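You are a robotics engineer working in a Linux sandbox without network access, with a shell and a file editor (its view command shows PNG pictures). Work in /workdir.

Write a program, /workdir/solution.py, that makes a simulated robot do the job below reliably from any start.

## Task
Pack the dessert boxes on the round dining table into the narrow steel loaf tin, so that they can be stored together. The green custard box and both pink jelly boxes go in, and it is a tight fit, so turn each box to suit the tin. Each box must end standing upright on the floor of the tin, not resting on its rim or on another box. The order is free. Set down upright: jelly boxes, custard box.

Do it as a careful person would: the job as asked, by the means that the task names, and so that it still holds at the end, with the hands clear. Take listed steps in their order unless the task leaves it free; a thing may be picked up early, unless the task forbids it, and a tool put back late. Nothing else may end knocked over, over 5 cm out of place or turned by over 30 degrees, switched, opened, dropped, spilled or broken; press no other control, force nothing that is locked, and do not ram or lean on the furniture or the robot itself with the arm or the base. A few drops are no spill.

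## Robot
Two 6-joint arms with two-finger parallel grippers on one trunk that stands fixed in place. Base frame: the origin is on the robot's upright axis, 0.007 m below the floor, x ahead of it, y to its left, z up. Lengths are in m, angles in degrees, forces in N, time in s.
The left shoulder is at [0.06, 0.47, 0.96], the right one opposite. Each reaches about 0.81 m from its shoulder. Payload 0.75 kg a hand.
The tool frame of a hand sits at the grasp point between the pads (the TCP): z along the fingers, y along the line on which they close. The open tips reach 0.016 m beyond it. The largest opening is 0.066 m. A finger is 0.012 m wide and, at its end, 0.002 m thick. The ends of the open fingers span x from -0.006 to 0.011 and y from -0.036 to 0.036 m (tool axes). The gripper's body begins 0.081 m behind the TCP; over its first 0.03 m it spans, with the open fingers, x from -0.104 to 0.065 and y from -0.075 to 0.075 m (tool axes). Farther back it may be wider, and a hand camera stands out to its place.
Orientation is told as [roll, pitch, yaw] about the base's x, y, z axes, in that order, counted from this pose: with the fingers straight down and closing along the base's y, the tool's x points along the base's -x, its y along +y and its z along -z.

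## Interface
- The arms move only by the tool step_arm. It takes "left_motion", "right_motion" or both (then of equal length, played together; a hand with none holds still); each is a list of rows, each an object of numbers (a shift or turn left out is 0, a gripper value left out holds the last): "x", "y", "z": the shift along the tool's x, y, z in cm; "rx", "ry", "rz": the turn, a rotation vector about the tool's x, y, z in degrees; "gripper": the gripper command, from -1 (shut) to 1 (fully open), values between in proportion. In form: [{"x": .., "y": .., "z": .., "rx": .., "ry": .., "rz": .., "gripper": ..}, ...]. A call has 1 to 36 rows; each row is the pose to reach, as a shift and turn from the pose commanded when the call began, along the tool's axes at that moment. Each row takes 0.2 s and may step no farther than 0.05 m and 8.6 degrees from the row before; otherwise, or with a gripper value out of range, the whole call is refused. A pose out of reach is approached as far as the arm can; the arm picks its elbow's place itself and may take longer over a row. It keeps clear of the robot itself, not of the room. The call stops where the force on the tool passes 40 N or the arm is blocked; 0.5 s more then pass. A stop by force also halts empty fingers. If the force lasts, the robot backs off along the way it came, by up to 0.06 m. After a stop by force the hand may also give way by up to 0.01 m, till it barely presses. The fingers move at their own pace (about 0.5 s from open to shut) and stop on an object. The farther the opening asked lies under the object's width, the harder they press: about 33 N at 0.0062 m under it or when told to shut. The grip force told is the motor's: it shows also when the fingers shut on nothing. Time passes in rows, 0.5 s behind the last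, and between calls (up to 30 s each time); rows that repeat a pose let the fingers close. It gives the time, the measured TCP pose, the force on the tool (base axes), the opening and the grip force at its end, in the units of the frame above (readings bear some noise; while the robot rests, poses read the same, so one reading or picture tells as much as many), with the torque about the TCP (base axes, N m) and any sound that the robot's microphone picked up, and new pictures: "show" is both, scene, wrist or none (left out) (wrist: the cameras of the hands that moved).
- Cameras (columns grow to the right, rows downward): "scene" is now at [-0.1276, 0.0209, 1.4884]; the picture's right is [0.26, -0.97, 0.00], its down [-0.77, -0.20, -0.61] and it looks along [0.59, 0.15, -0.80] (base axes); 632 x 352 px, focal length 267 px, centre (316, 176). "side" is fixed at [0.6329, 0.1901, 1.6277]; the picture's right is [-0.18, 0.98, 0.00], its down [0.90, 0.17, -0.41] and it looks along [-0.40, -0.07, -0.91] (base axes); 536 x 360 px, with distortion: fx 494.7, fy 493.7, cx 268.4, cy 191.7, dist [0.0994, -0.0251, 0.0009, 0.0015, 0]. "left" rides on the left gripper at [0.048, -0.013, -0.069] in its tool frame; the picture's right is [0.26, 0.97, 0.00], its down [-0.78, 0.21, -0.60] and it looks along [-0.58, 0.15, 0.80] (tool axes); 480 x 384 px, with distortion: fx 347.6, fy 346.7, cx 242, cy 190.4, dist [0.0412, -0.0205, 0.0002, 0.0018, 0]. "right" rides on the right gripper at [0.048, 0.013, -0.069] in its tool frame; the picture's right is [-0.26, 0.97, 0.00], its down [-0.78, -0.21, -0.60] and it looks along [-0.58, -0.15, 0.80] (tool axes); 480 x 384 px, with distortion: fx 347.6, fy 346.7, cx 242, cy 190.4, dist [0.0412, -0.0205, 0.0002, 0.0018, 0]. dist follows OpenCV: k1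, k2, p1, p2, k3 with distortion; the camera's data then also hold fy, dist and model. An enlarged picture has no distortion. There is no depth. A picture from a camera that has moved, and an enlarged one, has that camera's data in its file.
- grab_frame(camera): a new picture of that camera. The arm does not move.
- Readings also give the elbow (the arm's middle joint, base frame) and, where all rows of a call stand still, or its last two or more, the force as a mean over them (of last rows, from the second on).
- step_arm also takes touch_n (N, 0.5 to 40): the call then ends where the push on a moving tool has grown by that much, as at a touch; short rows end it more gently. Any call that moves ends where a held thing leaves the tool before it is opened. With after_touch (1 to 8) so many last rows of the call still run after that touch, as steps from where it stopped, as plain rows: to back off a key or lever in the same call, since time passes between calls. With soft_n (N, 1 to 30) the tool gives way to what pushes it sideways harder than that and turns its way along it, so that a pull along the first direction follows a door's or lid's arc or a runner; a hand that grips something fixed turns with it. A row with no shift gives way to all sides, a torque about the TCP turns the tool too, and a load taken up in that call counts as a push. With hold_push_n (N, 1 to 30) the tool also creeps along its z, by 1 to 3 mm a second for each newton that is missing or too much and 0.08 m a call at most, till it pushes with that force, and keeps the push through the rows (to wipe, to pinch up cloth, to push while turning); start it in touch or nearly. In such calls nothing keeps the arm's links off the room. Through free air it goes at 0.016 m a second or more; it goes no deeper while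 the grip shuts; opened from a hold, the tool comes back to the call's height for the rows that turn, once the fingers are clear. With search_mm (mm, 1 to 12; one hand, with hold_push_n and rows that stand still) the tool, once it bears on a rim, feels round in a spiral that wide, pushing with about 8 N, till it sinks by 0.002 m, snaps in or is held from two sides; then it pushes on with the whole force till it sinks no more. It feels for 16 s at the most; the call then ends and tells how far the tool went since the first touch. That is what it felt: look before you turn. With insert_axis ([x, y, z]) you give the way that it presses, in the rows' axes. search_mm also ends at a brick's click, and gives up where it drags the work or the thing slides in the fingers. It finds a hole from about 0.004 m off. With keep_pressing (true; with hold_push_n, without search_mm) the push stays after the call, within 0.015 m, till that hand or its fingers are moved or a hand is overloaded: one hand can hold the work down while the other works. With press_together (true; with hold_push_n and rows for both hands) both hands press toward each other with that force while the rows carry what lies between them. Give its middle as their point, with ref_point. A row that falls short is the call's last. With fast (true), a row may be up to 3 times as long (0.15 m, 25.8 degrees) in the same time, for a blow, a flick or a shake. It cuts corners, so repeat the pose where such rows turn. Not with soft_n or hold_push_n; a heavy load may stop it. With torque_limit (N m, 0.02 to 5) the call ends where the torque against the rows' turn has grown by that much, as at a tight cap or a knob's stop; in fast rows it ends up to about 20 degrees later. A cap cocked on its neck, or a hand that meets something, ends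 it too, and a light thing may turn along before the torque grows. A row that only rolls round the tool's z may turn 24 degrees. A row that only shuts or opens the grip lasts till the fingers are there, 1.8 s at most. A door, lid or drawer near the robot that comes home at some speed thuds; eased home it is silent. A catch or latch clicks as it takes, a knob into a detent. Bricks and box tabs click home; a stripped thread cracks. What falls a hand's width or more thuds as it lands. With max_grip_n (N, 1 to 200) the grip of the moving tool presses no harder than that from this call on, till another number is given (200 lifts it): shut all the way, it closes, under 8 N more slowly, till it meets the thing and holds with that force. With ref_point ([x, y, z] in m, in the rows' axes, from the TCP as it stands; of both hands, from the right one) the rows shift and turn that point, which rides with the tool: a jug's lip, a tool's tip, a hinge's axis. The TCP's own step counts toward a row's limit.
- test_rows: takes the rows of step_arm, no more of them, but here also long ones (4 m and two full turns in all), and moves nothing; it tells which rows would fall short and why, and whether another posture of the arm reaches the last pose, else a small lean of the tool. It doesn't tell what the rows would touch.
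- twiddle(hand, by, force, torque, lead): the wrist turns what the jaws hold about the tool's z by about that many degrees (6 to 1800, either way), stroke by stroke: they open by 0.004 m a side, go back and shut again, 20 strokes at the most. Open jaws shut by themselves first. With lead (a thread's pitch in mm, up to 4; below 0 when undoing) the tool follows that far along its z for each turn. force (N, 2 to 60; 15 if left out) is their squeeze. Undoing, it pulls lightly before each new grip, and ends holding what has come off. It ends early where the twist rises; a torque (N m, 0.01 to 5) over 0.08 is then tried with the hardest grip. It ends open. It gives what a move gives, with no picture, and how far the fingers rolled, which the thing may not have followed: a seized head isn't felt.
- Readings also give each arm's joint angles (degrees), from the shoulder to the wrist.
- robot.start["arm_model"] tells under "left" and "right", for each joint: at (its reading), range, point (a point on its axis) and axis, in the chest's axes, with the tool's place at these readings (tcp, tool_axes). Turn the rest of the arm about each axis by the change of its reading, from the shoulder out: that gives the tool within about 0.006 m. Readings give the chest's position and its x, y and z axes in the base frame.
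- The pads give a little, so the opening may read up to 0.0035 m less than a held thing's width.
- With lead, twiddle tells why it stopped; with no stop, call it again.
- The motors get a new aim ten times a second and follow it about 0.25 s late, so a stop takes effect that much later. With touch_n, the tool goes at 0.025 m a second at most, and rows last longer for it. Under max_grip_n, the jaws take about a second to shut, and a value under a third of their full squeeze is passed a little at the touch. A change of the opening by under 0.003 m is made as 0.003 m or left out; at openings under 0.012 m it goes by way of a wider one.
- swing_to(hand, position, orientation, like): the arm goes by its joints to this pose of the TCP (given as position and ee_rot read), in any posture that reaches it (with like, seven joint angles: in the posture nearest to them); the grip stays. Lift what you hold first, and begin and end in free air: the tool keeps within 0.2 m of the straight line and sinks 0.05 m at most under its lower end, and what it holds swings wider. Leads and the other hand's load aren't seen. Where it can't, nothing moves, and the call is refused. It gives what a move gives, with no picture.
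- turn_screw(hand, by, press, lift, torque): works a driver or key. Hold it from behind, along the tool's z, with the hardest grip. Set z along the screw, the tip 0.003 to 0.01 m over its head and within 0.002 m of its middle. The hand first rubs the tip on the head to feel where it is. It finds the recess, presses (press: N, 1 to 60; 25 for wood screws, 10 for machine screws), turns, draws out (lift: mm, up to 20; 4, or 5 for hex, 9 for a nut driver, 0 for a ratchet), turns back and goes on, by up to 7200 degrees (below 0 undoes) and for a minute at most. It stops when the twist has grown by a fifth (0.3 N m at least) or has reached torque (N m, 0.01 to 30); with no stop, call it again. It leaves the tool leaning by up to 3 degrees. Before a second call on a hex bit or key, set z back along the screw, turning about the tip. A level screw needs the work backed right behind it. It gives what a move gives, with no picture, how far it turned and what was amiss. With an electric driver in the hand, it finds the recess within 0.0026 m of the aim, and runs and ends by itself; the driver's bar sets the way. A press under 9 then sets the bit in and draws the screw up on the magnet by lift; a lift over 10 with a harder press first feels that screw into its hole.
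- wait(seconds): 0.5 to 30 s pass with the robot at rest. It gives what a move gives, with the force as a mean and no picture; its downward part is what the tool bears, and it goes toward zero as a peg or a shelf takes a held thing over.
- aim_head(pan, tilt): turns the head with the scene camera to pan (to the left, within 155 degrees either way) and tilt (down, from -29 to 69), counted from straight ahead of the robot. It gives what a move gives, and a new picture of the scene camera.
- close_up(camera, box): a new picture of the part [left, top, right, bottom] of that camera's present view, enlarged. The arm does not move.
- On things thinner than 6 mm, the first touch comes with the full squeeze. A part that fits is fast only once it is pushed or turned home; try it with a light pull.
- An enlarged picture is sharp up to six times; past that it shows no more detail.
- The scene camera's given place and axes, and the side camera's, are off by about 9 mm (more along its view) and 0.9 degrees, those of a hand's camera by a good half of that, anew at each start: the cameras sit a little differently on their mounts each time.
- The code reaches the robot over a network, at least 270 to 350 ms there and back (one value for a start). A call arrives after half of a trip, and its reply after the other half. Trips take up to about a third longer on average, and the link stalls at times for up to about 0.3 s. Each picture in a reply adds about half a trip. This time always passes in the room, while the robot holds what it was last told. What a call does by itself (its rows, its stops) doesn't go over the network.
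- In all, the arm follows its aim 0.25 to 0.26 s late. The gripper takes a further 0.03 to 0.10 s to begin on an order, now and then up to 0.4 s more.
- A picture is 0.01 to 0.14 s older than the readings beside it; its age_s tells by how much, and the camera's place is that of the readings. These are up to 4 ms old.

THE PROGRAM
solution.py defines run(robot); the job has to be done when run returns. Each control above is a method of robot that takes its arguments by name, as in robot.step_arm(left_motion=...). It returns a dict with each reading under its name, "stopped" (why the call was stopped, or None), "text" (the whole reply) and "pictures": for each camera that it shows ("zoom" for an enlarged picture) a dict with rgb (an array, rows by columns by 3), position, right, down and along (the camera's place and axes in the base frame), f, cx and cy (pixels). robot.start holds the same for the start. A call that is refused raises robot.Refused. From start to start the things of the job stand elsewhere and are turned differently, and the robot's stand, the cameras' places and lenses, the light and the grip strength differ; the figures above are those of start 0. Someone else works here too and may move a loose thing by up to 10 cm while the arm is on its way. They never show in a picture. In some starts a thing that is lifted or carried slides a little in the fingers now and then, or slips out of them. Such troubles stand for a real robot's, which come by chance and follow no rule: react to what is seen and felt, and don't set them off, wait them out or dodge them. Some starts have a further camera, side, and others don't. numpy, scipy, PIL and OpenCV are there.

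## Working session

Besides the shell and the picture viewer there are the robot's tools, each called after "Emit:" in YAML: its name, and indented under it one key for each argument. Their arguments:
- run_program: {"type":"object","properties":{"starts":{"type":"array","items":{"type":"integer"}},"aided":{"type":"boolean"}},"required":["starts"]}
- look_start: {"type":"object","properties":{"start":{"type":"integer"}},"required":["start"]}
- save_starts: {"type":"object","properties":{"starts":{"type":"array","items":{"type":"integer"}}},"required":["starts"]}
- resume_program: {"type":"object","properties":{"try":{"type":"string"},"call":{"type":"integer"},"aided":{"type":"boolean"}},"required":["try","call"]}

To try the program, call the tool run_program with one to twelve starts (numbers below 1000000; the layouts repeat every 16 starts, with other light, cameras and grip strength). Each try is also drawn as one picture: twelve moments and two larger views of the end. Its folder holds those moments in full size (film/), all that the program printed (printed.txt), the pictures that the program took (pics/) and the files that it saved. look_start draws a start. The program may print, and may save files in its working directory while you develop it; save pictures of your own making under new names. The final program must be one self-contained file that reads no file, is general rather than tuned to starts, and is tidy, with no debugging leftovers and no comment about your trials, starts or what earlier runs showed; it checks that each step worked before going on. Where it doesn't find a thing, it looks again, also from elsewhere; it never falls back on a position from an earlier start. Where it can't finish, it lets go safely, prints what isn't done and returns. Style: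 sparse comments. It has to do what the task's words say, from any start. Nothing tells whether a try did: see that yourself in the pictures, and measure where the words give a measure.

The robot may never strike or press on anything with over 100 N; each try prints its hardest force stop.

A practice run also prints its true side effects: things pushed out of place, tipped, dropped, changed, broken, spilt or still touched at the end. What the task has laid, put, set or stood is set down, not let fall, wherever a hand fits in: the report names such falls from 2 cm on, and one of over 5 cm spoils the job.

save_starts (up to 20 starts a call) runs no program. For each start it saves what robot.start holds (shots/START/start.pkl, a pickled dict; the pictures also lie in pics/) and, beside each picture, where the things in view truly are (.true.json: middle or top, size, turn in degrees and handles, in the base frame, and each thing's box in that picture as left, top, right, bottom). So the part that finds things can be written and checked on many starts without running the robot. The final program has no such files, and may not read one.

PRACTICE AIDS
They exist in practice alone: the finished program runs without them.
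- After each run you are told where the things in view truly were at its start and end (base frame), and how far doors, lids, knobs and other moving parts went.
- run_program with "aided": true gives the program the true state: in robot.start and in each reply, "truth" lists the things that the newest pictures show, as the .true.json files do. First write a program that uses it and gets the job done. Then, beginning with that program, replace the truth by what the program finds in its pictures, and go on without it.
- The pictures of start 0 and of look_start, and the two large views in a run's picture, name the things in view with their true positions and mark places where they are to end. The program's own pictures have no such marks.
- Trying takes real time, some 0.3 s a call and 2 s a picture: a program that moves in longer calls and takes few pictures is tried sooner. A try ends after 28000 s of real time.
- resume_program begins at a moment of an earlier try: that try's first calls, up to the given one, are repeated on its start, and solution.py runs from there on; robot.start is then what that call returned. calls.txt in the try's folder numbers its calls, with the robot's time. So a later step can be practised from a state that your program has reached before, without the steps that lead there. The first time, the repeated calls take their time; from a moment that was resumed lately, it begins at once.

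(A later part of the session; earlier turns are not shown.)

Emit:
run_program:
  starts: [0,1,15]
  aided: true

```text
start 0: the program ran to its end; ended at 345 s after 231 calls; force stops 0; side effects: none; picture: runs/005_start0/film.png
truly, at the start (base frame, m): jelly powder box middle [0.413, 0.368, 0.802], turned 7.0 degrees; loaf tin top [0.389, 0.144, 0.761], turned 7.0 degrees; jelly powder box middle [0.465, -0.069, 0.802], turned 7.0 degrees; custard powder box middle [0.511, 0.219, 0.822], turned -83.0 degrees; loaf tin middle [0.389, 0.144, 0.792], turned 7.0 degrees
truly, at the end (base frame, m): jelly powder box middle [0.378, 0.213, 0.806], turned 6.0 degrees; loaf tin top [0.389, 0.143, 0.761], turned 7.0 degrees; jelly powder box middle [0.394, 0.072, 0.806], turned 7.0 degrees; custard powder box middle [0.385, 0.143, 0.826], turned -84.0 degrees
truly, parts that move: kitchen timer dial turns from 0 (shut) to 355 (open) degrees: 0 at the start, 0 to 0 on the way, 0 at the end
All three boxes stand in the tin.
cpu 73

start 1: the program ran to its end; ended at 302 s after 219 calls; force stops 0; side effects: none; picture: runs/005_start1/film.png
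truly, at the start (base frame, m): jelly powder box middle [0.378, 0.277, 0.8], turned 3.0 degrees; loaf tin top [0.34, 0.055, 0.759], turned 3.0 degrees; jelly powder box middle [0.401, -0.162, 0.8], turned 3.0 degrees; custard powder box middle [0.466, 0.122, 0.82], turned -87.0 degrees; loaf tin middle [0.34, 0.055, 0.79], turned 3.0 degrees; round dining table middle [0.639, 0.071, 0.378], turned -87.0 degrees
truly, at the end (base frame, m): jelly powder box middle [0.335, 0.123, 0.804], turned 1.0 degrees; loaf tin top [0.34, 0.055, 0.759], turned 3.0 degrees; jelly powder box middle [0.344, -0.018, 0.804], turned 3.0 degrees; custard powder box middle [0.338, 0.051, 0.824], turned -85.0 degrees
truly, parts that move: kitchen timer dial turns from 0 (shut) to 355 (open) degrees: 0 at the start, 0 to 0 on the way, 0 at the end
!! 146 ['stopped in row 7 (left hand): the held thing left the tool; the commanded pose is now the measured one']
Looking again: stopped in row 7 (left hand): the held thing left the tool; the commanded pose is now the measured one
All three boxes stand in the tin.
cpu 55

start 15: the program ran to its end; ended at 265 s after 189 calls; force stops 0; side effects: none; picture: runs/005_start15/film.png
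truly, at the start (base frame, m): jelly powder box middle [0.46, 0.183, 0.803], turned 7.0 degrees; loaf tin top [0.436, -0.042, 0.762], turned 7.0 degrees; jelly powder box middle [0.511, -0.254, 0.803], turned 7.0 degrees; custard powder box middle [0.558, 0.033, 0.823], turned -83.0 degrees; loaf tin middle [0.436, -0.042, 0.793], turned 7.0 degrees
truly, at the end (base frame, m): jelly powder box middle [0.422, 0.031, 0.807], turned -172.0 degrees; loaf tin top [0.436, -0.042, 0.762], turned 7.0 degrees; jelly powder box middle [0.444, -0.114, 0.807], turned 7.0 degrees; custard powder box middle [0.434, -0.043, 0.827], turned -82.0 degrees
truly, parts that move: kitchen timer dial turns from 0 (shut) to 355 (open) degrees: 0 at the start, 0 to 0 on the way, 0 at the end
All three boxes stand in the tin.
cpu 43
```

```bash
cd /workdir && ls && wc -l src/*.py && cat src/core.py
```

```text
__pycache__
all.py
build.sh
fric.py
lib.py
logs.py
mont.py
pics
runs
shots
solution.py
src
start0
summ.py
t1.py
t2.py
t3.py
t4.py
  102 src/aided.py
  158 src/arm.py
  126 src/core.py
   34 src/devwrap.py
  125 src/table.py
  407 src/task.py
  321 src/vision.py
 1273 total
"""Packs two jelly boxes and a custard box upright into a loaf tin.

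The jelly boxes stand across the two ends of the tin, the custard box lengthwise between them.
"""
import functools
import itertools

import cv2
import numpy as np
from scipy import ndimage, optimize
from scipy.spatial.transform import Rotation

SIZES = {'jelly': np.array([0.078, 0.028, 0.090]), 'custard': np.array([0.090, 0.048, 0.130])}
TIN_SIZE = np.array([0.220, 0.110, 0.070])
TIN_FLOOR = np.array([0.198, 0.088, 0.004])
MAX_OPENING = 0.066
FINGERS_DOWN = np.diag([-1.0, 1.0, -1.0])
UP = np.array([0.0, 0.0, 1.0])


class Setback(Exception):
    """A step did not work; the table has to be looked at again."""


# ---------------------------------------------------------------- geometry

def turn(vector):
    return cv2.Rodrigues(np.radians(np.asarray(vector, float)))[0]


def turn_vector(rotation):
    return Rotation.from_matrix(rotation).as_rotvec(degrees=True)


def pose(rotation=np.eye(3), position=(0, 0, 0)):
    result = np.eye(4)
    result[:3, :3], result[:3, 3] = rotation, position
    return result


def inverse(frame):
    return pose(frame[:3, :3].T, -frame[:3, :3].T @ frame[:3, 3])


def apply(frame, points):
    return np.asarray(points, float) @ frame[:3, :3].T + frame[:3, 3]


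def shifted(frame, shift):
    return pose(frame[:3, :3], frame[:3, 3] + shift)


def nudged(frame, step):
    """Shifts a frame (m) and turns it about its own origin (degrees), both in world axes."""
    return pose(turn(step[3:]) @ frame[:3, :3], frame[:3, 3] + step[:3])


def difference(goal, frame):
    return np.r_[goal[:3, 3] - frame[:3, 3], turn_vector(goal[:3, :3] @ frame[:3, :3].T)]


def apart(first, second):
    step = difference(first, second)
    return np.linalg.norm(step[:3]), np.linalg.norm(step[3:])


def heading(frame):
    return np.degrees(np.arctan2(frame[1, 0], frame[0, 0]))


def lean(frame):
    return np.degrees(np.arccos(np.clip(frame[2, 2], -1, 1)))


def wrap(angle, period=360.0):
    return (angle + period / 2) % period - period / 2


def unit(vector):
    return vector / np.maximum(np.linalg.norm(vector, axis=-1, keepdims=True), 1e-12)


def corners(size):
    return np.array(list(itertools.product((-0.5, 0.5), repeat=3))) * size


def lattice(size, spacing):
    axes = [np.linspace(-length / 2, length / 2, int(np.ceil(length / spacing)) + 1) for length in size]
    return np.stack(np.meshgrid(*axes), axis=-1).reshape(-1, 3)


def box_distance(points, frame, size):
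    """Signed distance of points from a cuboid."""
    excess = np.abs(apply(inverse(frame), points)) - np.asarray(size) / 2
    return np.linalg.norm(np.maximum(excess, 0), axis=-1) + np.minimum(excess.max(axis=-1), 0)


def clearance(points, blocks):
    return min((box_distance(points, frame, size).min() for frame, size in blocks), default=1.0)


def tin_blocks(tin):
    length, width, height = TIN_SIZE + [0, 0, 0.005]
    return ([(tin @ pose(position=[0, side * width / 2, 0]), (length, 0.008, height)) for side in (-1, 1)]
            + [(tin @ pose(position=[side * length / 2, 0, 0]), (0.008, width, height)) for side in (-1, 1)])


def hand_blocks(tool, width, fingers_only=False):
    spans = []
    for back, half, thick in ((0.016, 0.012, 0.007), (0.0, 0.016, 0.013), (-0.016, 0.02, 0.02),
                              (-0.032, 0.025, 0.03), (-0.048, 0.027, 0.038), (-0.064, 0.027, 0.042)):
        spans += [((-half, half), (side * width / 2, side * (width / 2 + thick)), (back - 0.017, back))
                  for side in (-1, 1)]
    if not fingers_only:
        spans += [((-0.034, 0.034), (-0.09, 0.09), (-0.104, -0.081)),
                  ((0.04, 0.064), (-0.024, 0.024), (-0.086, -0.066)),
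                  ((-0.106, -0.03), (-0.025, 0.025), (-0.145, -0.081)),
                  ((-0.04, 0.04), (-0.04, 0.04), (-0.235, -0.104))]
    return [(tool @ pose(position=np.mean(span, axis=1)), np.ptp(span, axis=1)) for span in spans]


@functools.lru_cache
def hand_points(width):
    return np.vstack([apply(frame, lattice(size, 0.027)) for frame, size in hand_blocks(np.eye(4), width)])
```

```bash
cd /workdir && cat src/vision.py
```

```text
# ---------------------------------------------------------------- pictures

class View:
    """An undistorted picture with its camera's pose."""

    def __init__(self, picture, frame=None):
        self.focal = np.array([picture['f'], picture.get('fy', picture['f'])])
        self.centre = np.array([picture['cx'], picture['cy']]) - 0.5
        axes = np.column_stack([picture['right'], picture['down'], picture['along']])
        self.frame = pose(Rotation.from_matrix(axes).as_matrix(), picture['position']) if frame is None else frame
        rgb = np.ascontiguousarray(picture['rgb'], np.float32)
        self.shape = rgb.shape[:2]
        if picture.get('dist') is not None:
            lens = np.array([[self.focal[0], 0, self.centre[0]], [0, self.focal[1], self.centre[1]], [0, 0, 1]])
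            maps = cv2.initUndistortRectifyMap(lens, np.array(picture['dist'], float), None, lens,
                                               self.shape[::-1], cv2.CV_32FC1)
            rgb = cv2.remap(rgb, *maps, cv2.INTER_LINEAR, borderMode=cv2.BORDER_REPLICATE)
        self.rgb = cv2.GaussianBlur(rgb, (0, 0), 0.7)

    @property
    def eye(self):
        return self.frame[:3, 3]

    def project(self, points):
        local = (points - self.eye) @ self.frame[:3, :3]
        return local[..., :2] / np.maximum(local[..., 2:], 0.005) * self.focal + self.centre

    def ray(self, pixel):
        return unit(self.frame[:3, :3] @ np.r_[(pixel - self.centre) / self.focal, 1])

    def at_height(self, pixel, height):
        ray = self.ray(pixel)
        return self.eye + ray * (height - self.eye[2]) / min(ray[2], -0.05)

    def scale(self, point):
        """Pixels per metre at a point."""
        return self.focal[0] / max((point - self.eye) @ self.frame[:3, 2], 0.02)

    def contains(self, pixels, border=3):
        return ((pixels >= border) & (pixels <= np.array(self.shape[::-1]) - 1 - border)).all(axis=-1)

    def sample(self, pixels):
        return cv2.remap(self.rgb, np.clip(pixels, -9, 9999).astype(np.float32), None, cv2.INTER_LINEAR,
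                         borderMode=cv2.BORDER_REPLICATE)


def tint(rgb, kind):
    """How strongly colours show the pink of a jelly box or the green of the custard box."""
    red, green, blue = rgb[..., 0], rgb[..., 1], rgb[..., 2]
    high, middle, low, hues = (red, blue, green, (0.06, 0.8)) if kind == 'jelly' else (green, red, blue, (0.1, 0.98))
    hue = (middle - low) / np.maximum(high - low, 1)
    vivid = np.maximum(high - low, 0) / (high + low + 20) * np.clip(np.minimum(hue - hues[0], hues[1] - hue) * 10, 0, 1)
    if kind == 'jelly':
        return vivid
    rest = np.maximum(red, blue)
    return np.maximum(vivid, np.minimum(3 * (green - rest) / (green + rest + 20) - 0.06, 0.3))


def hidden(points, eye, blocks):
    """Which points lie behind or inside any of the cuboids (frame, size), seen from the eye."""
    result = np.zeros(points.shape[:-1], bool)
    for frame, size in blocks:
        back = inverse(frame)
        origin = apply(back, eye)
        ways = apply(back, points) - origin + 1e-12
        first, second = (-np.asarray(size) / 2 - origin) / ways, (np.asarray(size) / 2 - origin) / ways
        enter, leave = np.minimum(first, second).max(axis=-1), np.maximum(first, second).min(axis=-1)
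        result |= (enter < leave) & (enter < 1) & (leave > 0)
    return result


class BoxOutline:
    """The visible edges of a box, and how each shows in a picture."""

    BEVEL = 0.0003

    def __init__(self, kind):
        self.kind, self.size = kind, SIZES[kind]

    def edges(self, frame, eye):
        local_eye = apply(inverse(frame), eye)
        for axis, signs in itertools.product(range(3), itertools.product((-1, 1), repeat=2)):
            others = [other for other in range(3) if other != axis]
            facing = (np.array(signs) * local_eye[others] - self.size[others] / 2) / np.linalg.norm(local_eye)
            if facing.max() <= 0 or 0 < facing.min() < 0.03 and facing.max() > 0.03:
                continue
            ends = np.zeros((2, 3))
            ends[:, others] = np.array(signs) * (self.size[others] / 2 - self.BEVEL)
            ends[:, axis] = np.array([-1, 1]) * (self.size[axis] / 2 - 0.002)
            yield apply(frame, ends), frame[:3, 3], 'crease' if facing.min() > 0 else 'border'

    def plausible(self, style, colours, margin):
        tints = tint(colours, self.kind)
        inside, outside = np.roll(tints, 3, axis=1), np.roll(tints, -3, axis=1)
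        if style == 'crease':
            return 0.7 * np.clip(np.minimum(inside, outside) / 0.1 - 0.5, 0, 1)
        # Print on the box has more of the box's colour beyond it; a true border has not.
        beyond = np.roll(ndimage.maximum_filter1d(tints, margin - 3), -((margin + 4) // 2), axis=1)
        return 0.25 + 0.75 * np.clip((inside - (outside + 3 * beyond) / 4) / np.maximum(0.7 * inside, 0.1), -0.3, 1)


class RimOutline:
    """Both edges of the rolled rim along each side of the tin."""

    RADIUS = 0.0025
    MIDDLE = np.array([0.1118, 0.0568, 0.035])

    def edges(self, frame, eye):
        middle = self.MIDDLE
        for axis, side in itertools.product((0, 1), (-1, 1)):
            ends = np.tile(middle * [side, side, 1], (2, 1))
            ends[:, axis] = np.array([-1, 1]) * (middle[axis] - 0.012)
            ends = apply(frame, ends)
            wallward = unit(np.cross(ends[1] - ends[0], ends[0] - eye))
            wallward *= -np.sign(wallward @ (UP + 0.1 * side * frame[:3, 1 - axis]))
            yield ends + wallward * self.RADIUS, ends[0], 'wall'
            yield ends - wallward * self.RADIUS, ends[0], 'free'

    def plausible(self, style, colours, margin):
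        light = colours.sum(axis=-1)
        return np.where(np.roll(light, 2, axis=1) > np.roll(light, -2, axis=1), 1.0, 0.0 if style == 'wall' else 0.6)


class Fit:
    """Moves an outline from an expected pose onto the edges in a picture.

    spread gives how far the pose may be off: three shifts (m) and three turns (degrees) about the pivot.
    seen counts the edges in view, and support is the share of them that the picture bears out.
    """

    SAMPLES = 24

    def __init__(self, view, outline, expected, spread, blocks=(), start=None, pivot=None, search=0.0, reach=0.005):
        self.view, self.outline, self.blocks = view, outline, blocks
        self.spread = np.maximum(spread, 1e-5)
        self.pivot = pose(position=expected[:3, 3] if pivot is None else pivot)
        self.from_pivot = inverse(self.pivot) @ expected
        self.frame = expected if start is None else start
        scale = view.scale(self.frame[:3, 3])
        self.noise = 0.3 + 0.00025 * scale
        if search:
            self.slide(int(search * scale) + 2)
        for share in (1, 0.7, 0.4, 0.25):
            self.adjust(int(reach * share * scale) + 2)
        strengths = [strength.max(axis=1)[seen] for _, _, strength, seen in self.traces(int(1 + self.noise))]
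        self.seen = sum(map(len, strengths)) / self.SAMPLES
        self.support = np.clip(np.concatenate(strengths) / 0.3, 0, 1).mean() if self.seen > 1.1 else 0.0
        self.merit = self.support - 0.003 * (self.state() ** 2).sum()

    def state(self):
        return difference(self.frame @ inverse(self.from_pivot), self.pivot) / self.spread

    def frame_at(self, state):
        return nudged(self.pivot, state * self.spread) @ self.from_pivot

    def traces(self, radius):
        """For each edge: points on it, its normal in the picture, edge strengths across it, and which points show."""
        view = self.view
        margin = int(np.clip(0.012 * view.scale(self.frame[:3, 3]), 8, 24))
        for ends, inside, style in self.outline.edges(self.frame, view.eye):
            points = np.linspace(ends[0], ends[1], self.SAMPLES)
            pixels = view.project(points)
            seen = view.contains(pixels) & ~hidden(points, view.eye, self.blocks)
            if seen.sum() < 4 or np.ptp(pixels[seen], axis=0).max() < 8:
                continue
            along = unit(pixels[seen][-1] - pixels[seen][0])
            normal = np.array([along[1], -along[0]])
            normal *= np.sign(normal @ (pixels[seen][0] - view.project(inside)))
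            grid = pixels[:, None] + np.arange(-radius - margin, radius + margin + 1)[:, None] * normal
            colours = sum(view.sample(grid + along * shift) for shift in (-1.5, 0, 1.5)) / 3
            slope = 2 * np.linalg.norm(np.gradient(colours, axis=1), axis=-1)
            slope /= ndimage.uniform_filter1d(np.linalg.norm(colours, axis=-1), 7) + 40
            strength = slope / (slope + 0.1) * self.outline.plausible(style, colours, margin) * view.contains(grid)
            yield points, normal, strength[:, margin:-margin] * seen[:, None], seen

    def slide(self, radius):
        shifts = np.mgrid[-radius:radius + 1, -radius:radius + 1].reshape(2, -1).T
        shifts = shifts[np.linalg.norm(shifts, axis=1) <= radius]
        score = np.zeros(len(shifts))
        for _, normal, strength, _ in self.traces(radius):
            profile = ndimage.maximum_filter1d(strength ** 2, 5).sum(axis=0)
            score += profile[np.round(shifts @ normal).astype(int) + radius]
        shift = shifts[np.argmax(score * (1 - 0.2 * (shifts ** 2).sum(axis=1) / radius ** 2))]
        middle = self.frame[:3, 3]
        effect = (self.view.project(middle + np.eye(3) * 0.001) - self.view.project(middle)).T * 1000 * self.spread[:3]
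        if score.max() > 0:
            self.frame = shifted(self.frame, np.linalg.pinv(effect) @ shift * self.spread[:3])

    def best_line(self, strength, radius):
        """Offsets and strengths of the edge points along the straight line that gathers most strength."""
        rows = np.arange(self.SAMPLES)
        middles, slants = np.mgrid[-radius:radius + 1, -radius:radius + 1].reshape(2, -1, 1)
        lines = np.clip(np.round(middles + slants * np.linspace(-0.5, 0.5, self.SAMPLES)), -radius, radius)
        lines = lines.astype(int)
        score = (strength[rows, lines + radius] * (1 - 0.25 * (lines / radius) ** 2)).sum(axis=1)
        near = np.clip(lines[np.argmax(score)][:, None] + np.arange(-2, 3), -radius, radius)
        values = strength[rows[:, None], near + radius]
        weights = values ** 4 + 1e-12
        return (near * weights).sum(axis=1) / weights.sum(axis=1), values.max(axis=1)

    def adjust(self, radius):
        found = []
        for points, normal, strength, _ in self.traces(radius):
            offsets, values = self.best_line(strength, radius)
            found.append((points, np.tile(normal, (len(points), 1)), self.view.project(points) @ normal + offsets,
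                          np.clip(values / 0.4 - 0.15, 0, 1) ** 2))
        if not found:
            return
        points, normals, targets, trust = (np.concatenate(part) for part in zip(*found))
        local = apply(inverse(self.frame), points)
        state = self.state()

        def misses(values):
            moved = apply(self.frame_at(values), local)
            return ((self.view.project(moved) * normals).sum(axis=1) - targets) / self.noise

        for tolerance in np.geomspace(max(radius / self.noise / 2, 2), 1.5, 6):
            miss = misses(state)
            slopes = np.column_stack([(misses(state + step) - miss) * 100 for step in np.eye(6) / 100])
            weighted = slopes.T * (trust * 3 / self.SAMPLES / (1 + (miss / tolerance) ** 2))
            state = state - np.linalg.solve(weighted @ slopes + np.eye(6), weighted @ miss + state)
        self.frame = self.frame_at(state)


def best_fit(view, outline, expected, spread, starts, **options):
    return max((Fit(view, outline, expected, spread, start=start, **options) for start in starts),
               key=lambda fit: fit.merit)


def tin_candidates(view, table, count=4):
    """Poses at which a bright rim of the tin's size runs above dark walls."""
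    cell = 0.003
    grid = np.mgrid[0.12:0.85:cell, -0.55:0.55:cell].transpose(1, 2, 0)

    def brightness(depth):
        pixels = view.project(np.dstack([grid, np.full(grid.shape[:2], table + TIN_SIZE[2] - depth)]))
        return np.log(view.sample(pixels).mean(axis=-1) + 10)

    contrast = np.clip(brightness(0.0) - brightness(0.02), -0.3, 0.8)
    found = []
    for yaw in range(0, 180, 3):
        stencil = np.zeros((101, 101), np.float32)
        outline = (corners(2 * RimOutline.MIDDLE)[[0, 2, 6, 4]] @ turn(UP * yaw).T)[:, 1::-1] / cell + 50
        cv2.polylines(stencil, [np.round(outline * 16).astype(np.int32)], True, 1.0, shift=4)
        score = cv2.filter2D(contrast, -1, stencil / stencil.sum(), borderType=cv2.BORDER_CONSTANT)
        place = np.unravel_index(np.argmax(score), score.shape)
        found.append((score[place], pose(turn(UP * yaw), np.r_[grid[place], table + TIN_SIZE[2] / 2])))
    chosen = []
    for _, frame in sorted(found, key=lambda entry: -entry[0]):
        if all(apart(frame, other)[0] > 0.02 or abs(wrap(heading(frame) - heading(other), 180)) > 10
               for other in chosen):
            chosen.append(frame)
    return chosen[:count]


def silhouette(view, blocks):
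    mask = np.zeros(view.shape, np.uint8)
    for frame, size in blocks:
        pixels = np.clip(view.project(apply(frame, corners(size))), -9999, 9999)
        cv2.fillConvexPoly(mask, cv2.convexHull(np.round(pixels).astype(np.int32)), 1)
    return mask > 0


def patches(view, kind, gap, smallest, without=()):
    """Pixel sets in a box's colour outside the given cuboids, largest first."""
    mask = ((tint(view.rgb, kind) > 0.13) & ~silhouette(view, without)).astype(np.uint8)
    mask = cv2.morphologyEx(mask, cv2.MORPH_OPEN, np.ones((3, 3), np.uint8))
    labels, count = ndimage.label(cv2.dilate(mask, np.ones((gap, gap), np.uint8)))
    labels *= mask
    areas = np.bincount(labels.ravel(), minlength=count + 1)[1:]
    return [np.argwhere(labels == index + 1)[:, ::-1] for index in np.argsort(-areas) if areas[index] >= smallest]


def colour_share(view, kind, frame, blocks=()):
    """The share of a box's visible bulk that has the box's colour; None where little of it is in view."""
    points = apply(frame, lattice(0.8 * SIZES[kind], 0.012))
    pixels = view.project(points)
    seen = view.contains(pixels) & ~hidden(points, view.eye, blocks)
    return (tint(view.sample(pixels[None, seen]), kind) > 0.1).mean() if seen.mean() > 0.1 else None


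def wrap_patch(view, kind, patch, start, spread):
    """The pose near start whose silhouette wraps a coloured patch, which may be partly hidden."""
    angles = np.radians(np.arange(0, 360, 10))
    directions = np.array([np.cos(angles), np.sin(angles)])
    extent = (cv2.convexHull(patch.astype(np.int32))[:, 0] @ directions).max(axis=0)
    points = corners(SIZES[kind])

    def misses(state):
        miss = (view.project(apply(nudged(start, state * spread), points)) @ directions).max(axis=0) - extent
        miss /= 0.002 * view.scale(start[:3, 3])
        return np.r_[np.where(miss > 0, np.sqrt(np.log1p(miss ** 2)), miss), state]

    return nudged(start, optimize.least_squares(misses, np.zeros(6), method='lm', max_nfev=300, ftol=1e-4).x * spread)


FINGERTIP_EDGES = (((0.009, 0.033, 0.016), (0.001, 0.033, 0.016), 20),
                   ((0.0008, 0.033, 0.015), (-0.0058, 0.0347, -0.004), 12),
                   ((0.0109, 0.035, 0.015), (0.014, 0.0402, 0.001), 12))


def mount_error(view, brightness):
    """Where a hand camera sits against its nominal place, from the outline of the open fingertips."""
    grid = np.mgrid[-6:7, -6:7, -6:7].reshape(3, -1).T / 6
    best = np.zeros(3)
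    for span, gap in ((0.02, 12), (0.004, 4), (0.0012, 3)):
        shifts, smooth, contrasts = best + grid * span, cv2.GaussianBlur(brightness, (0, 0), gap / 2), []
        for side, (start, end, count) in itertools.product((-1, 1), FINGERTIP_EDGES):
            points = np.linspace(start, end, count) * [1, side, 1]
            ends = view.project(points[[0, -1]])
            normal = unit(ends[1] - ends[0])[::-1] * [1, -1]
            normal *= np.sign(normal @ (ends[0] - view.project(np.array([0.005, side * 0.036, 0]))))
            pixels = view.project(points - shifts[:, None])
            inner, outer = (ndimage.map_coordinates(smooth, (pixels + normal * way).T[::-1], order=1, mode='nearest')
                            for way in (-gap, gap))
            contrasts.append(np.clip((outer - inner) / (outer + 20), -0.2, 0.7))
        score = np.vstack(contrasts).mean(axis=0)
        best = shifts[np.argmax(score)]
    return best, score.max()
```

```bash
cd /workdir && cat src/arm.py src/table.py
```

```text
# ---------------------------------------------------------------- arms

class Arm:
    """One arm, moved in the frame of its own readings."""

    ELBOW_OFFSET = 11.3
    # Degrees by which friction lets each joint trail its command.
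    FRICTION = np.array([0.05, 0.9, 0.25, 0.0, 0.12, 0.0])

    def __init__(self, robot, side):
        self.robot, self.side = robot, side
        self.sign = 1 if side == 'left' else -1
        model = robot.start['arm_model'][side]
        points = np.array(model['point'])
        self.shoulder = points[1] + robot.start['chest position']
        self.upper = np.linalg.norm(points[3] - points[1])
        self.fore = np.linalg.norm(points[5] - points[3])
        self.hand = np.linalg.norm(model['tcp'] - points[5])
        self.limits = np.array(model['range'])[[0, 1, 3, 4, 5, 6]]
        self.read(robot.start)
        self.command = self.pose.copy()
        self.slack = np.zeros(6)
        self.bias = np.zeros(6)
        first = View(robot.start['pictures'].get(side) or robot.grab_frame(camera=side)['pictures'][side])
        self.nominal_mount = self.mount = inverse(self.pose) @ first.frame
        self.backdrop = np.zeros(first.shape, np.float32)
        self.calibrate(first)

    def calibrate(self, view):
        """Finds the camera's true place on the hand from the fingertips, which stay dark in all pictures."""
        if self.width > MAX_OPENING - 0.001:
            self.backdrop = np.maximum(self.backdrop, view.rgb.max(axis=-1))
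            view.frame = self.nominal_mount
            shift, contrast = mount_error(view, self.backdrop)
            if contrast > 0.45:
                self.mount = shifted(self.nominal_mount, shift)
        view.frame = self.pose @ self.mount

    def look(self):
        view = View(self.robot.grab_frame(camera=self.side)['pictures'][self.side])
        self.pose = view.frame @ inverse(self.nominal_mount)
        view.frame = self.pose @ self.mount
        return view

    @property
    def seen_pose(self):
        """The tool's pose as the head camera would tell it."""
        return nudged(self.pose, self.bias)

    def reading_for(self, seen_pose):
        return nudged(seen_pose, -self.bias)

    def read(self, reply):
        angles = Rotation.from_euler('xyz', reply[self.side + '_ee_rot'], degrees=True)
        self.pose = pose(angles.as_matrix() @ FINGERS_DOWN, reply[self.side + '_position'])
        self.width = reply[self.side + '_width']
        self.force = np.array(reply.get(self.side + '_mean force') or reply[self.side + '_ft_force'])

    def joints(self, tool):
        """Joint angles for a tool pose, and the reach left over (m)."""
        wrist = tool[:3, 3] - self.hand * tool[:3, 2] - self.shoulder
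        span = np.linalg.norm(wrist)
        bend = np.arccos(np.clip((span ** 2 - self.upper ** 2 - self.fore ** 2) / (2 * self.upper * self.fore), -1, 1))
        swing = np.degrees(np.arctan2(wrist[1], wrist[0]))
        pitch = np.degrees(np.arctan2(np.hypot(*wrist[:2]), wrist[2])
                           - np.arctan2(self.fore * np.sin(bend), self.upper + self.fore * np.cos(bend)))
        bend = np.degrees(bend)
        rest = (turn(UP * swing) @ turn([0, pitch + bend, 0])).T @ tool[:3, :3]
        wrist_angles = np.degrees([np.arctan2(rest[1, 2], rest[0, 2]), np.arccos(np.clip(rest[2, 2], -1, 1)),
                                   np.arctan2(rest[2, 1], -rest[2, 0])])
        angles = np.r_[swing, pitch - self.ELBOW_OFFSET, bend + self.ELBOW_OFFSET, wrist_angles]
        return angles, self.upper + self.fore - span

    def tool_at(self, angles):
        swing = turn(UP * angles[0])
        forearm = swing @ turn([0, angles[1] + angles[2], 0])
        tool = forearm @ turn(UP * angles[3]) @ turn([0, angles[4], 0]) @ turn(UP * angles[5])
        elbow = self.shoulder + self.upper * swing @ turn([0, angles[1] + self.ELBOW_OFFSET, 0]) @ UP
        return pose(tool, elbow + self.fore * forearm[:, 2] + self.hand * tool[:, 2])

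    def within_reach(self, tool, spare=0.006):
        """The pose, drawn level toward the shoulder as far as needed."""
        for _ in range(100):
            if self.joints(tool)[1] >= spare:
                break
            inward = (self.shoulder - tool[:3, 3] + self.hand * tool[:3, 2]) * [1, 1, 0]
            tool = shifted(tool, 0.002 * unit(inward))
        return tool

    def ease(self, tool):
        """Reach left over (m); negative where the pose is out of reach or near a joint's limit."""
        angles, spare = self.joints(tool)
        room = min((angles - self.limits[:, 0]).min(), (self.limits[:, 1] - angles).min(), angles[4] - 12)
        return min(spare, room * 0.002)

    def path(self, start, goal, pace, turn_pace):
        """Poses on the straight way to the goal, turning the way round that the wrist allows."""
        change = goal[:3, :3] @ start[:3, :3].T
        shortest = np.degrees(np.arctan2(change[1, 0] - change[0, 1], change[0, 0] + change[1, 1]))
        rest = turn_vector(turn(-UP * shortest) @ change)
        first, last = self.joints(start)[0], self.joints(goal)[0]
        by_joints = (last[0] - last[5]) - (first[0] - first[5])
        spin = by_joints + wrap(shortest - by_joints)
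        shift = goal[:3, 3] - start[:3, 3]
        count = int(np.ceil(max(np.linalg.norm(shift) / pace, np.hypot(spin, np.linalg.norm(rest)) / turn_pace, 1)))
        return [pose(turn(UP * spin * part) @ turn(rest * part) @ start[:3, :3], start[:3, 3] + shift * part)
                for part in np.arange(1, count + 1) / count]

    def play(self, commands, opening=None, **options):
        """Commands the poses in turn; raises Setback where the arm is stopped."""
        poses = [self.command]
        for command in commands:
            poses += self.path(poses[-1], self.within_reach(command, 0.001), 0.048, 8.4)
        for begin in range(1, len(poses), 36):
            batch, rows = poses[begin:begin + 36], []
            for target in batch:
                step = inverse(self.command) @ target
                values = np.r_[step[:3, 3] * 100, turn_vector(step[:3, :3])].round(4)
                rows.append(dict(zip(('x', 'y', 'z', 'rx', 'ry', 'rz'), values.tolist())))
                if opening is not None:
                    rows[-1]['gripper'] = float(np.clip(2 * opening / MAX_OPENING - 1, -1, 1))
            try:
                reply = self.robot.step_arm(**{self.side + '_motion': rows}, **options)
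            except self.robot.Refused as refusal:
                raise Setback(f'a move was refused: {refusal}') from refusal
            self.read(reply)
            if reply['stopped']:
                self.command, self.slack = self.pose.copy(), np.zeros(6)
                raise Setback(reply['stopped'])
            self.command = batch[-1]

    def move(self, *goals, pace=0.03, gain=1.0, **options):
        """Goes through the goals, leading the command by as much as the arm will trail it."""
        lead = difference(self.command, self.pose)
        poses = [self.pose]
        for goal in goals:
            poses += self.path(poses[-1], nudged(goal, (gain - 1) * difference(goal, poses[-1])), pace, 7.0)
        angles = [self.joints(tool)[0] for tool in poses]
        slack, commands = self.slack, []
        for before, after in zip(angles, angles[1:]):
            slack = np.clip(slack + 6 * (after - before), -self.FRICTION, self.FRICTION)
            commands.append(nudged(self.tool_at(after + slack - self.slack), lead))
        self.slack = slack
        self.play(commands + commands[-1:], **options)

    def settle(self, goal, within=0.0015, pace=0.015):
        for gain in (1.0, 1.0, 0.7, 0.7):
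            distance, angle = apart(goal, self.pose)
            if distance < within and angle < 0.7:
                return
            self.move(goal, pace=pace, gain=gain)
        if apart(goal, self.pose)[0] > within + 0.006:
            raise Setback(f'the {self.side} hand does not get to its place')

    def set_opening(self, opening, **options):
        self.play([self.command], opening, **options)


# ---------------------------------------------------------------- the table

class Box:
    def __init__(self, kind, frame):
        self.kind, self.size, self.frame = kind, SIZES[kind], frame

    def block(self, margin=0.0):
        return self.frame, self.size + 2 * margin

    @property
    def upright(self):
        return lean(self.frame) < 10


class Table:
    """What the head camera shows of the tin and the boxes, in that camera's own version of the base frame."""

    COUNTS = {'custard': 1, 'jelly': 2}
    USUAL_HEIGHT = 0.75

    def __init__(self, robot):
        self.robot = robot
        self.camera = self.wide = self.tin = None
        self.height = self.USUAL_HEIGHT
        self.boxes = []

    def aim(self, pan, tilt):
        self.camera = View(self.robot.aim_head(pan=pan, tilt=tilt)['pictures']['scene'])

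    def zoom(self, point, radius):
        limit = np.array(self.camera.shape[::-1])
        half = np.minimum(radius * self.camera.scale(point) * limit / limit[1], limit / 2)
        middle = np.clip(self.camera.project(point), half, limit - half)
        box = np.round(np.r_[middle - half, middle + half]).astype(int).tolist()
        return View(self.robot.close_up(camera='scene', box=box)['pictures']['zoom'])

    def survey(self, cover=(), held=None):
        """Finds the tin and the boxes anew; cover lists what stands in the way."""
        self.wide = self.zoom(np.array([0.42, 0.04, self.height + 0.04]), 0.3)
        cover = list(cover) + ([held.block(0.004)] if held else [])
        self.find_tin(cover)
        earlier, self.boxes = self.boxes, [held] if held else []
        for kind, count in self.COUNTS.items():
            ruled_out = [held.block(0.03)] if held and held.kind == kind else []
            for _ in range(count + 3):
                same = [box.block(0.004) for box in self.boxes if box.kind == kind]
                spots = [self.wide.at_height(patch.mean(axis=0), self.height + SIZES[kind][2] / 2)
                         for patch in patches(self.wide, kind, 5, 50, same + ruled_out)]
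                spots = [spot for spot in spots if 0.12 < spot[0] < 0.9 and abs(spot[1]) < 0.65]
                if len(same) == count or not spots:
                    break
                box = self.find_box(kind, spots[0], cover, same + ruled_out, earlier)
                if box:
                    self.boxes.append(box)
                else:
                    ruled_out.append((pose(position=spots[0]), np.full(3, 0.07)))

    def fit_tin(self, view, guess, cover, search=0.012):
        spread = [0.03, 0.03, 0.03 if self.tin is None else 0, 0, 0, 5]
        return Fit(view, RimOutline(), guess, spread, cover, search=search, reach=0.008)

    def find_tin(self, cover):
        guesses = tin_candidates(self.wide, self.height, 6) + ([] if self.tin is None else [self.tin])
        rough = sorted((self.fit_tin(self.wide, guess, cover) for guess in guesses),
                       key=lambda fit: -fit.support * np.sqrt(fit.seen))
        for guess in rough[:3]:
            fit = self.fit_tin(self.zoom(guess.frame[:3, 3] + UP * 0.03, 0.115), guess.frame, cover)
            debug('tin', fit.frame, fit.support, fit.seen)
            if fit.support > 0.66 and fit.seen > 3:
                self.tin, self.height = fit.frame, fit.frame[2, 3] - TIN_SIZE[2] / 2
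                return
        raise Setback('the tin is not to be seen')

    def find_box(self, kind, spot, cover, without, earlier):
        view = self.zoom(spot, 0.11)
        found = patches(view, kind, 9, 300, without)
        if not found:
            return None
        patch = min(found, key=lambda pixels: np.linalg.norm(pixels.mean(axis=0) - view.project(spot)))
        cover = cover + tin_blocks(self.tin) + [box.block() for box in self.boxes]

        def refined(frame):
            fit = Fit(view, BoxOutline(kind), frame, [0.02, 0.02, 0.003, 0.5, 0.5, 8], cover, search=0.025)
            stray = np.mean(~silhouette(view, [(fit.frame, SIZES[kind] + 0.003)])[patch[:, 1], patch[:, 0]])
            return fit.support - min(stray, 0.2), fit.frame

        def resting_on(face):
            middle = self.height + 0.002 + np.abs(face[2]) @ SIZES[kind] / 2
            centre = view.at_height((patch.min(axis=0) + patch.max(axis=0)) / 2, middle)
            starts = [pose(turn(UP * yaw) @ face, centre) for yaw in range(0, 180, 12)]
            return [refined(wrap_patch(view, kind, patch, start, [0.05, 0.05, 0, 0, 0, 1])) for start in starts]

        fits = resting_on(np.eye(3))
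        fits += [refined(box.frame) for box in earlier
                 if box.kind == kind and self.stands(box) and np.linalg.norm(box.frame[:3, 3] - spot) < 0.06]
        if max(merit for merit, _ in fits) < 0.88:
            fits += [(merit - 0.05, frame) for face in ([0, 90, 0], [90, 0, 0]) for merit, frame in resting_on(turn(face))]
        merit, frame = max(fits, key=lambda entry: entry[0])
        debug('box', kind, frame, merit, lean(frame))
        return Box(kind, frame) if merit > 0.5 and (colour_share(view, kind, frame, cover) or 0) > 0.45 else None

    def stands(self, box):
        return box.upright and abs(box.frame[2, 3] - box.size[2] / 2 - self.height) < 0.015

    def footprint(self, box):
        """The box's corners in the tin's frame."""
        return apply(inverse(self.tin) @ box.frame, corners(box.size))[:, :2]

    def in_tin(self, box):
        return self.stands(box) and (np.abs(self.footprint(box)) < TIN_SIZE[:2] / 2).all()

    def obstacles(self, but=None):
        return tin_blocks(self.tin) + [box.block() for box in self.boxes if box is not but]

    def is_bare(self, spot, radius):
        """Whether the picture shows nothing but table top around a spot."""
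        def shades(centre, half):
            points = lattice([2 * half, 2 * half, 0], 0.01) + np.r_[centre[:2], self.height]
            points = points[~hidden(points, self.wide.eye, self.obstacles())]
            return np.log(self.wide.sample(self.wide.project(points)[None])[0] + 10) if len(points) else np.zeros((1, 3))

        excess = shades(spot, radius) - np.median(shades(self.tin[:3, 3], 0.2), axis=0)
        return np.mean((np.ptp(excess, axis=1) < 0.13) & (excess.mean(axis=1) > -0.6)) > 0.93
```

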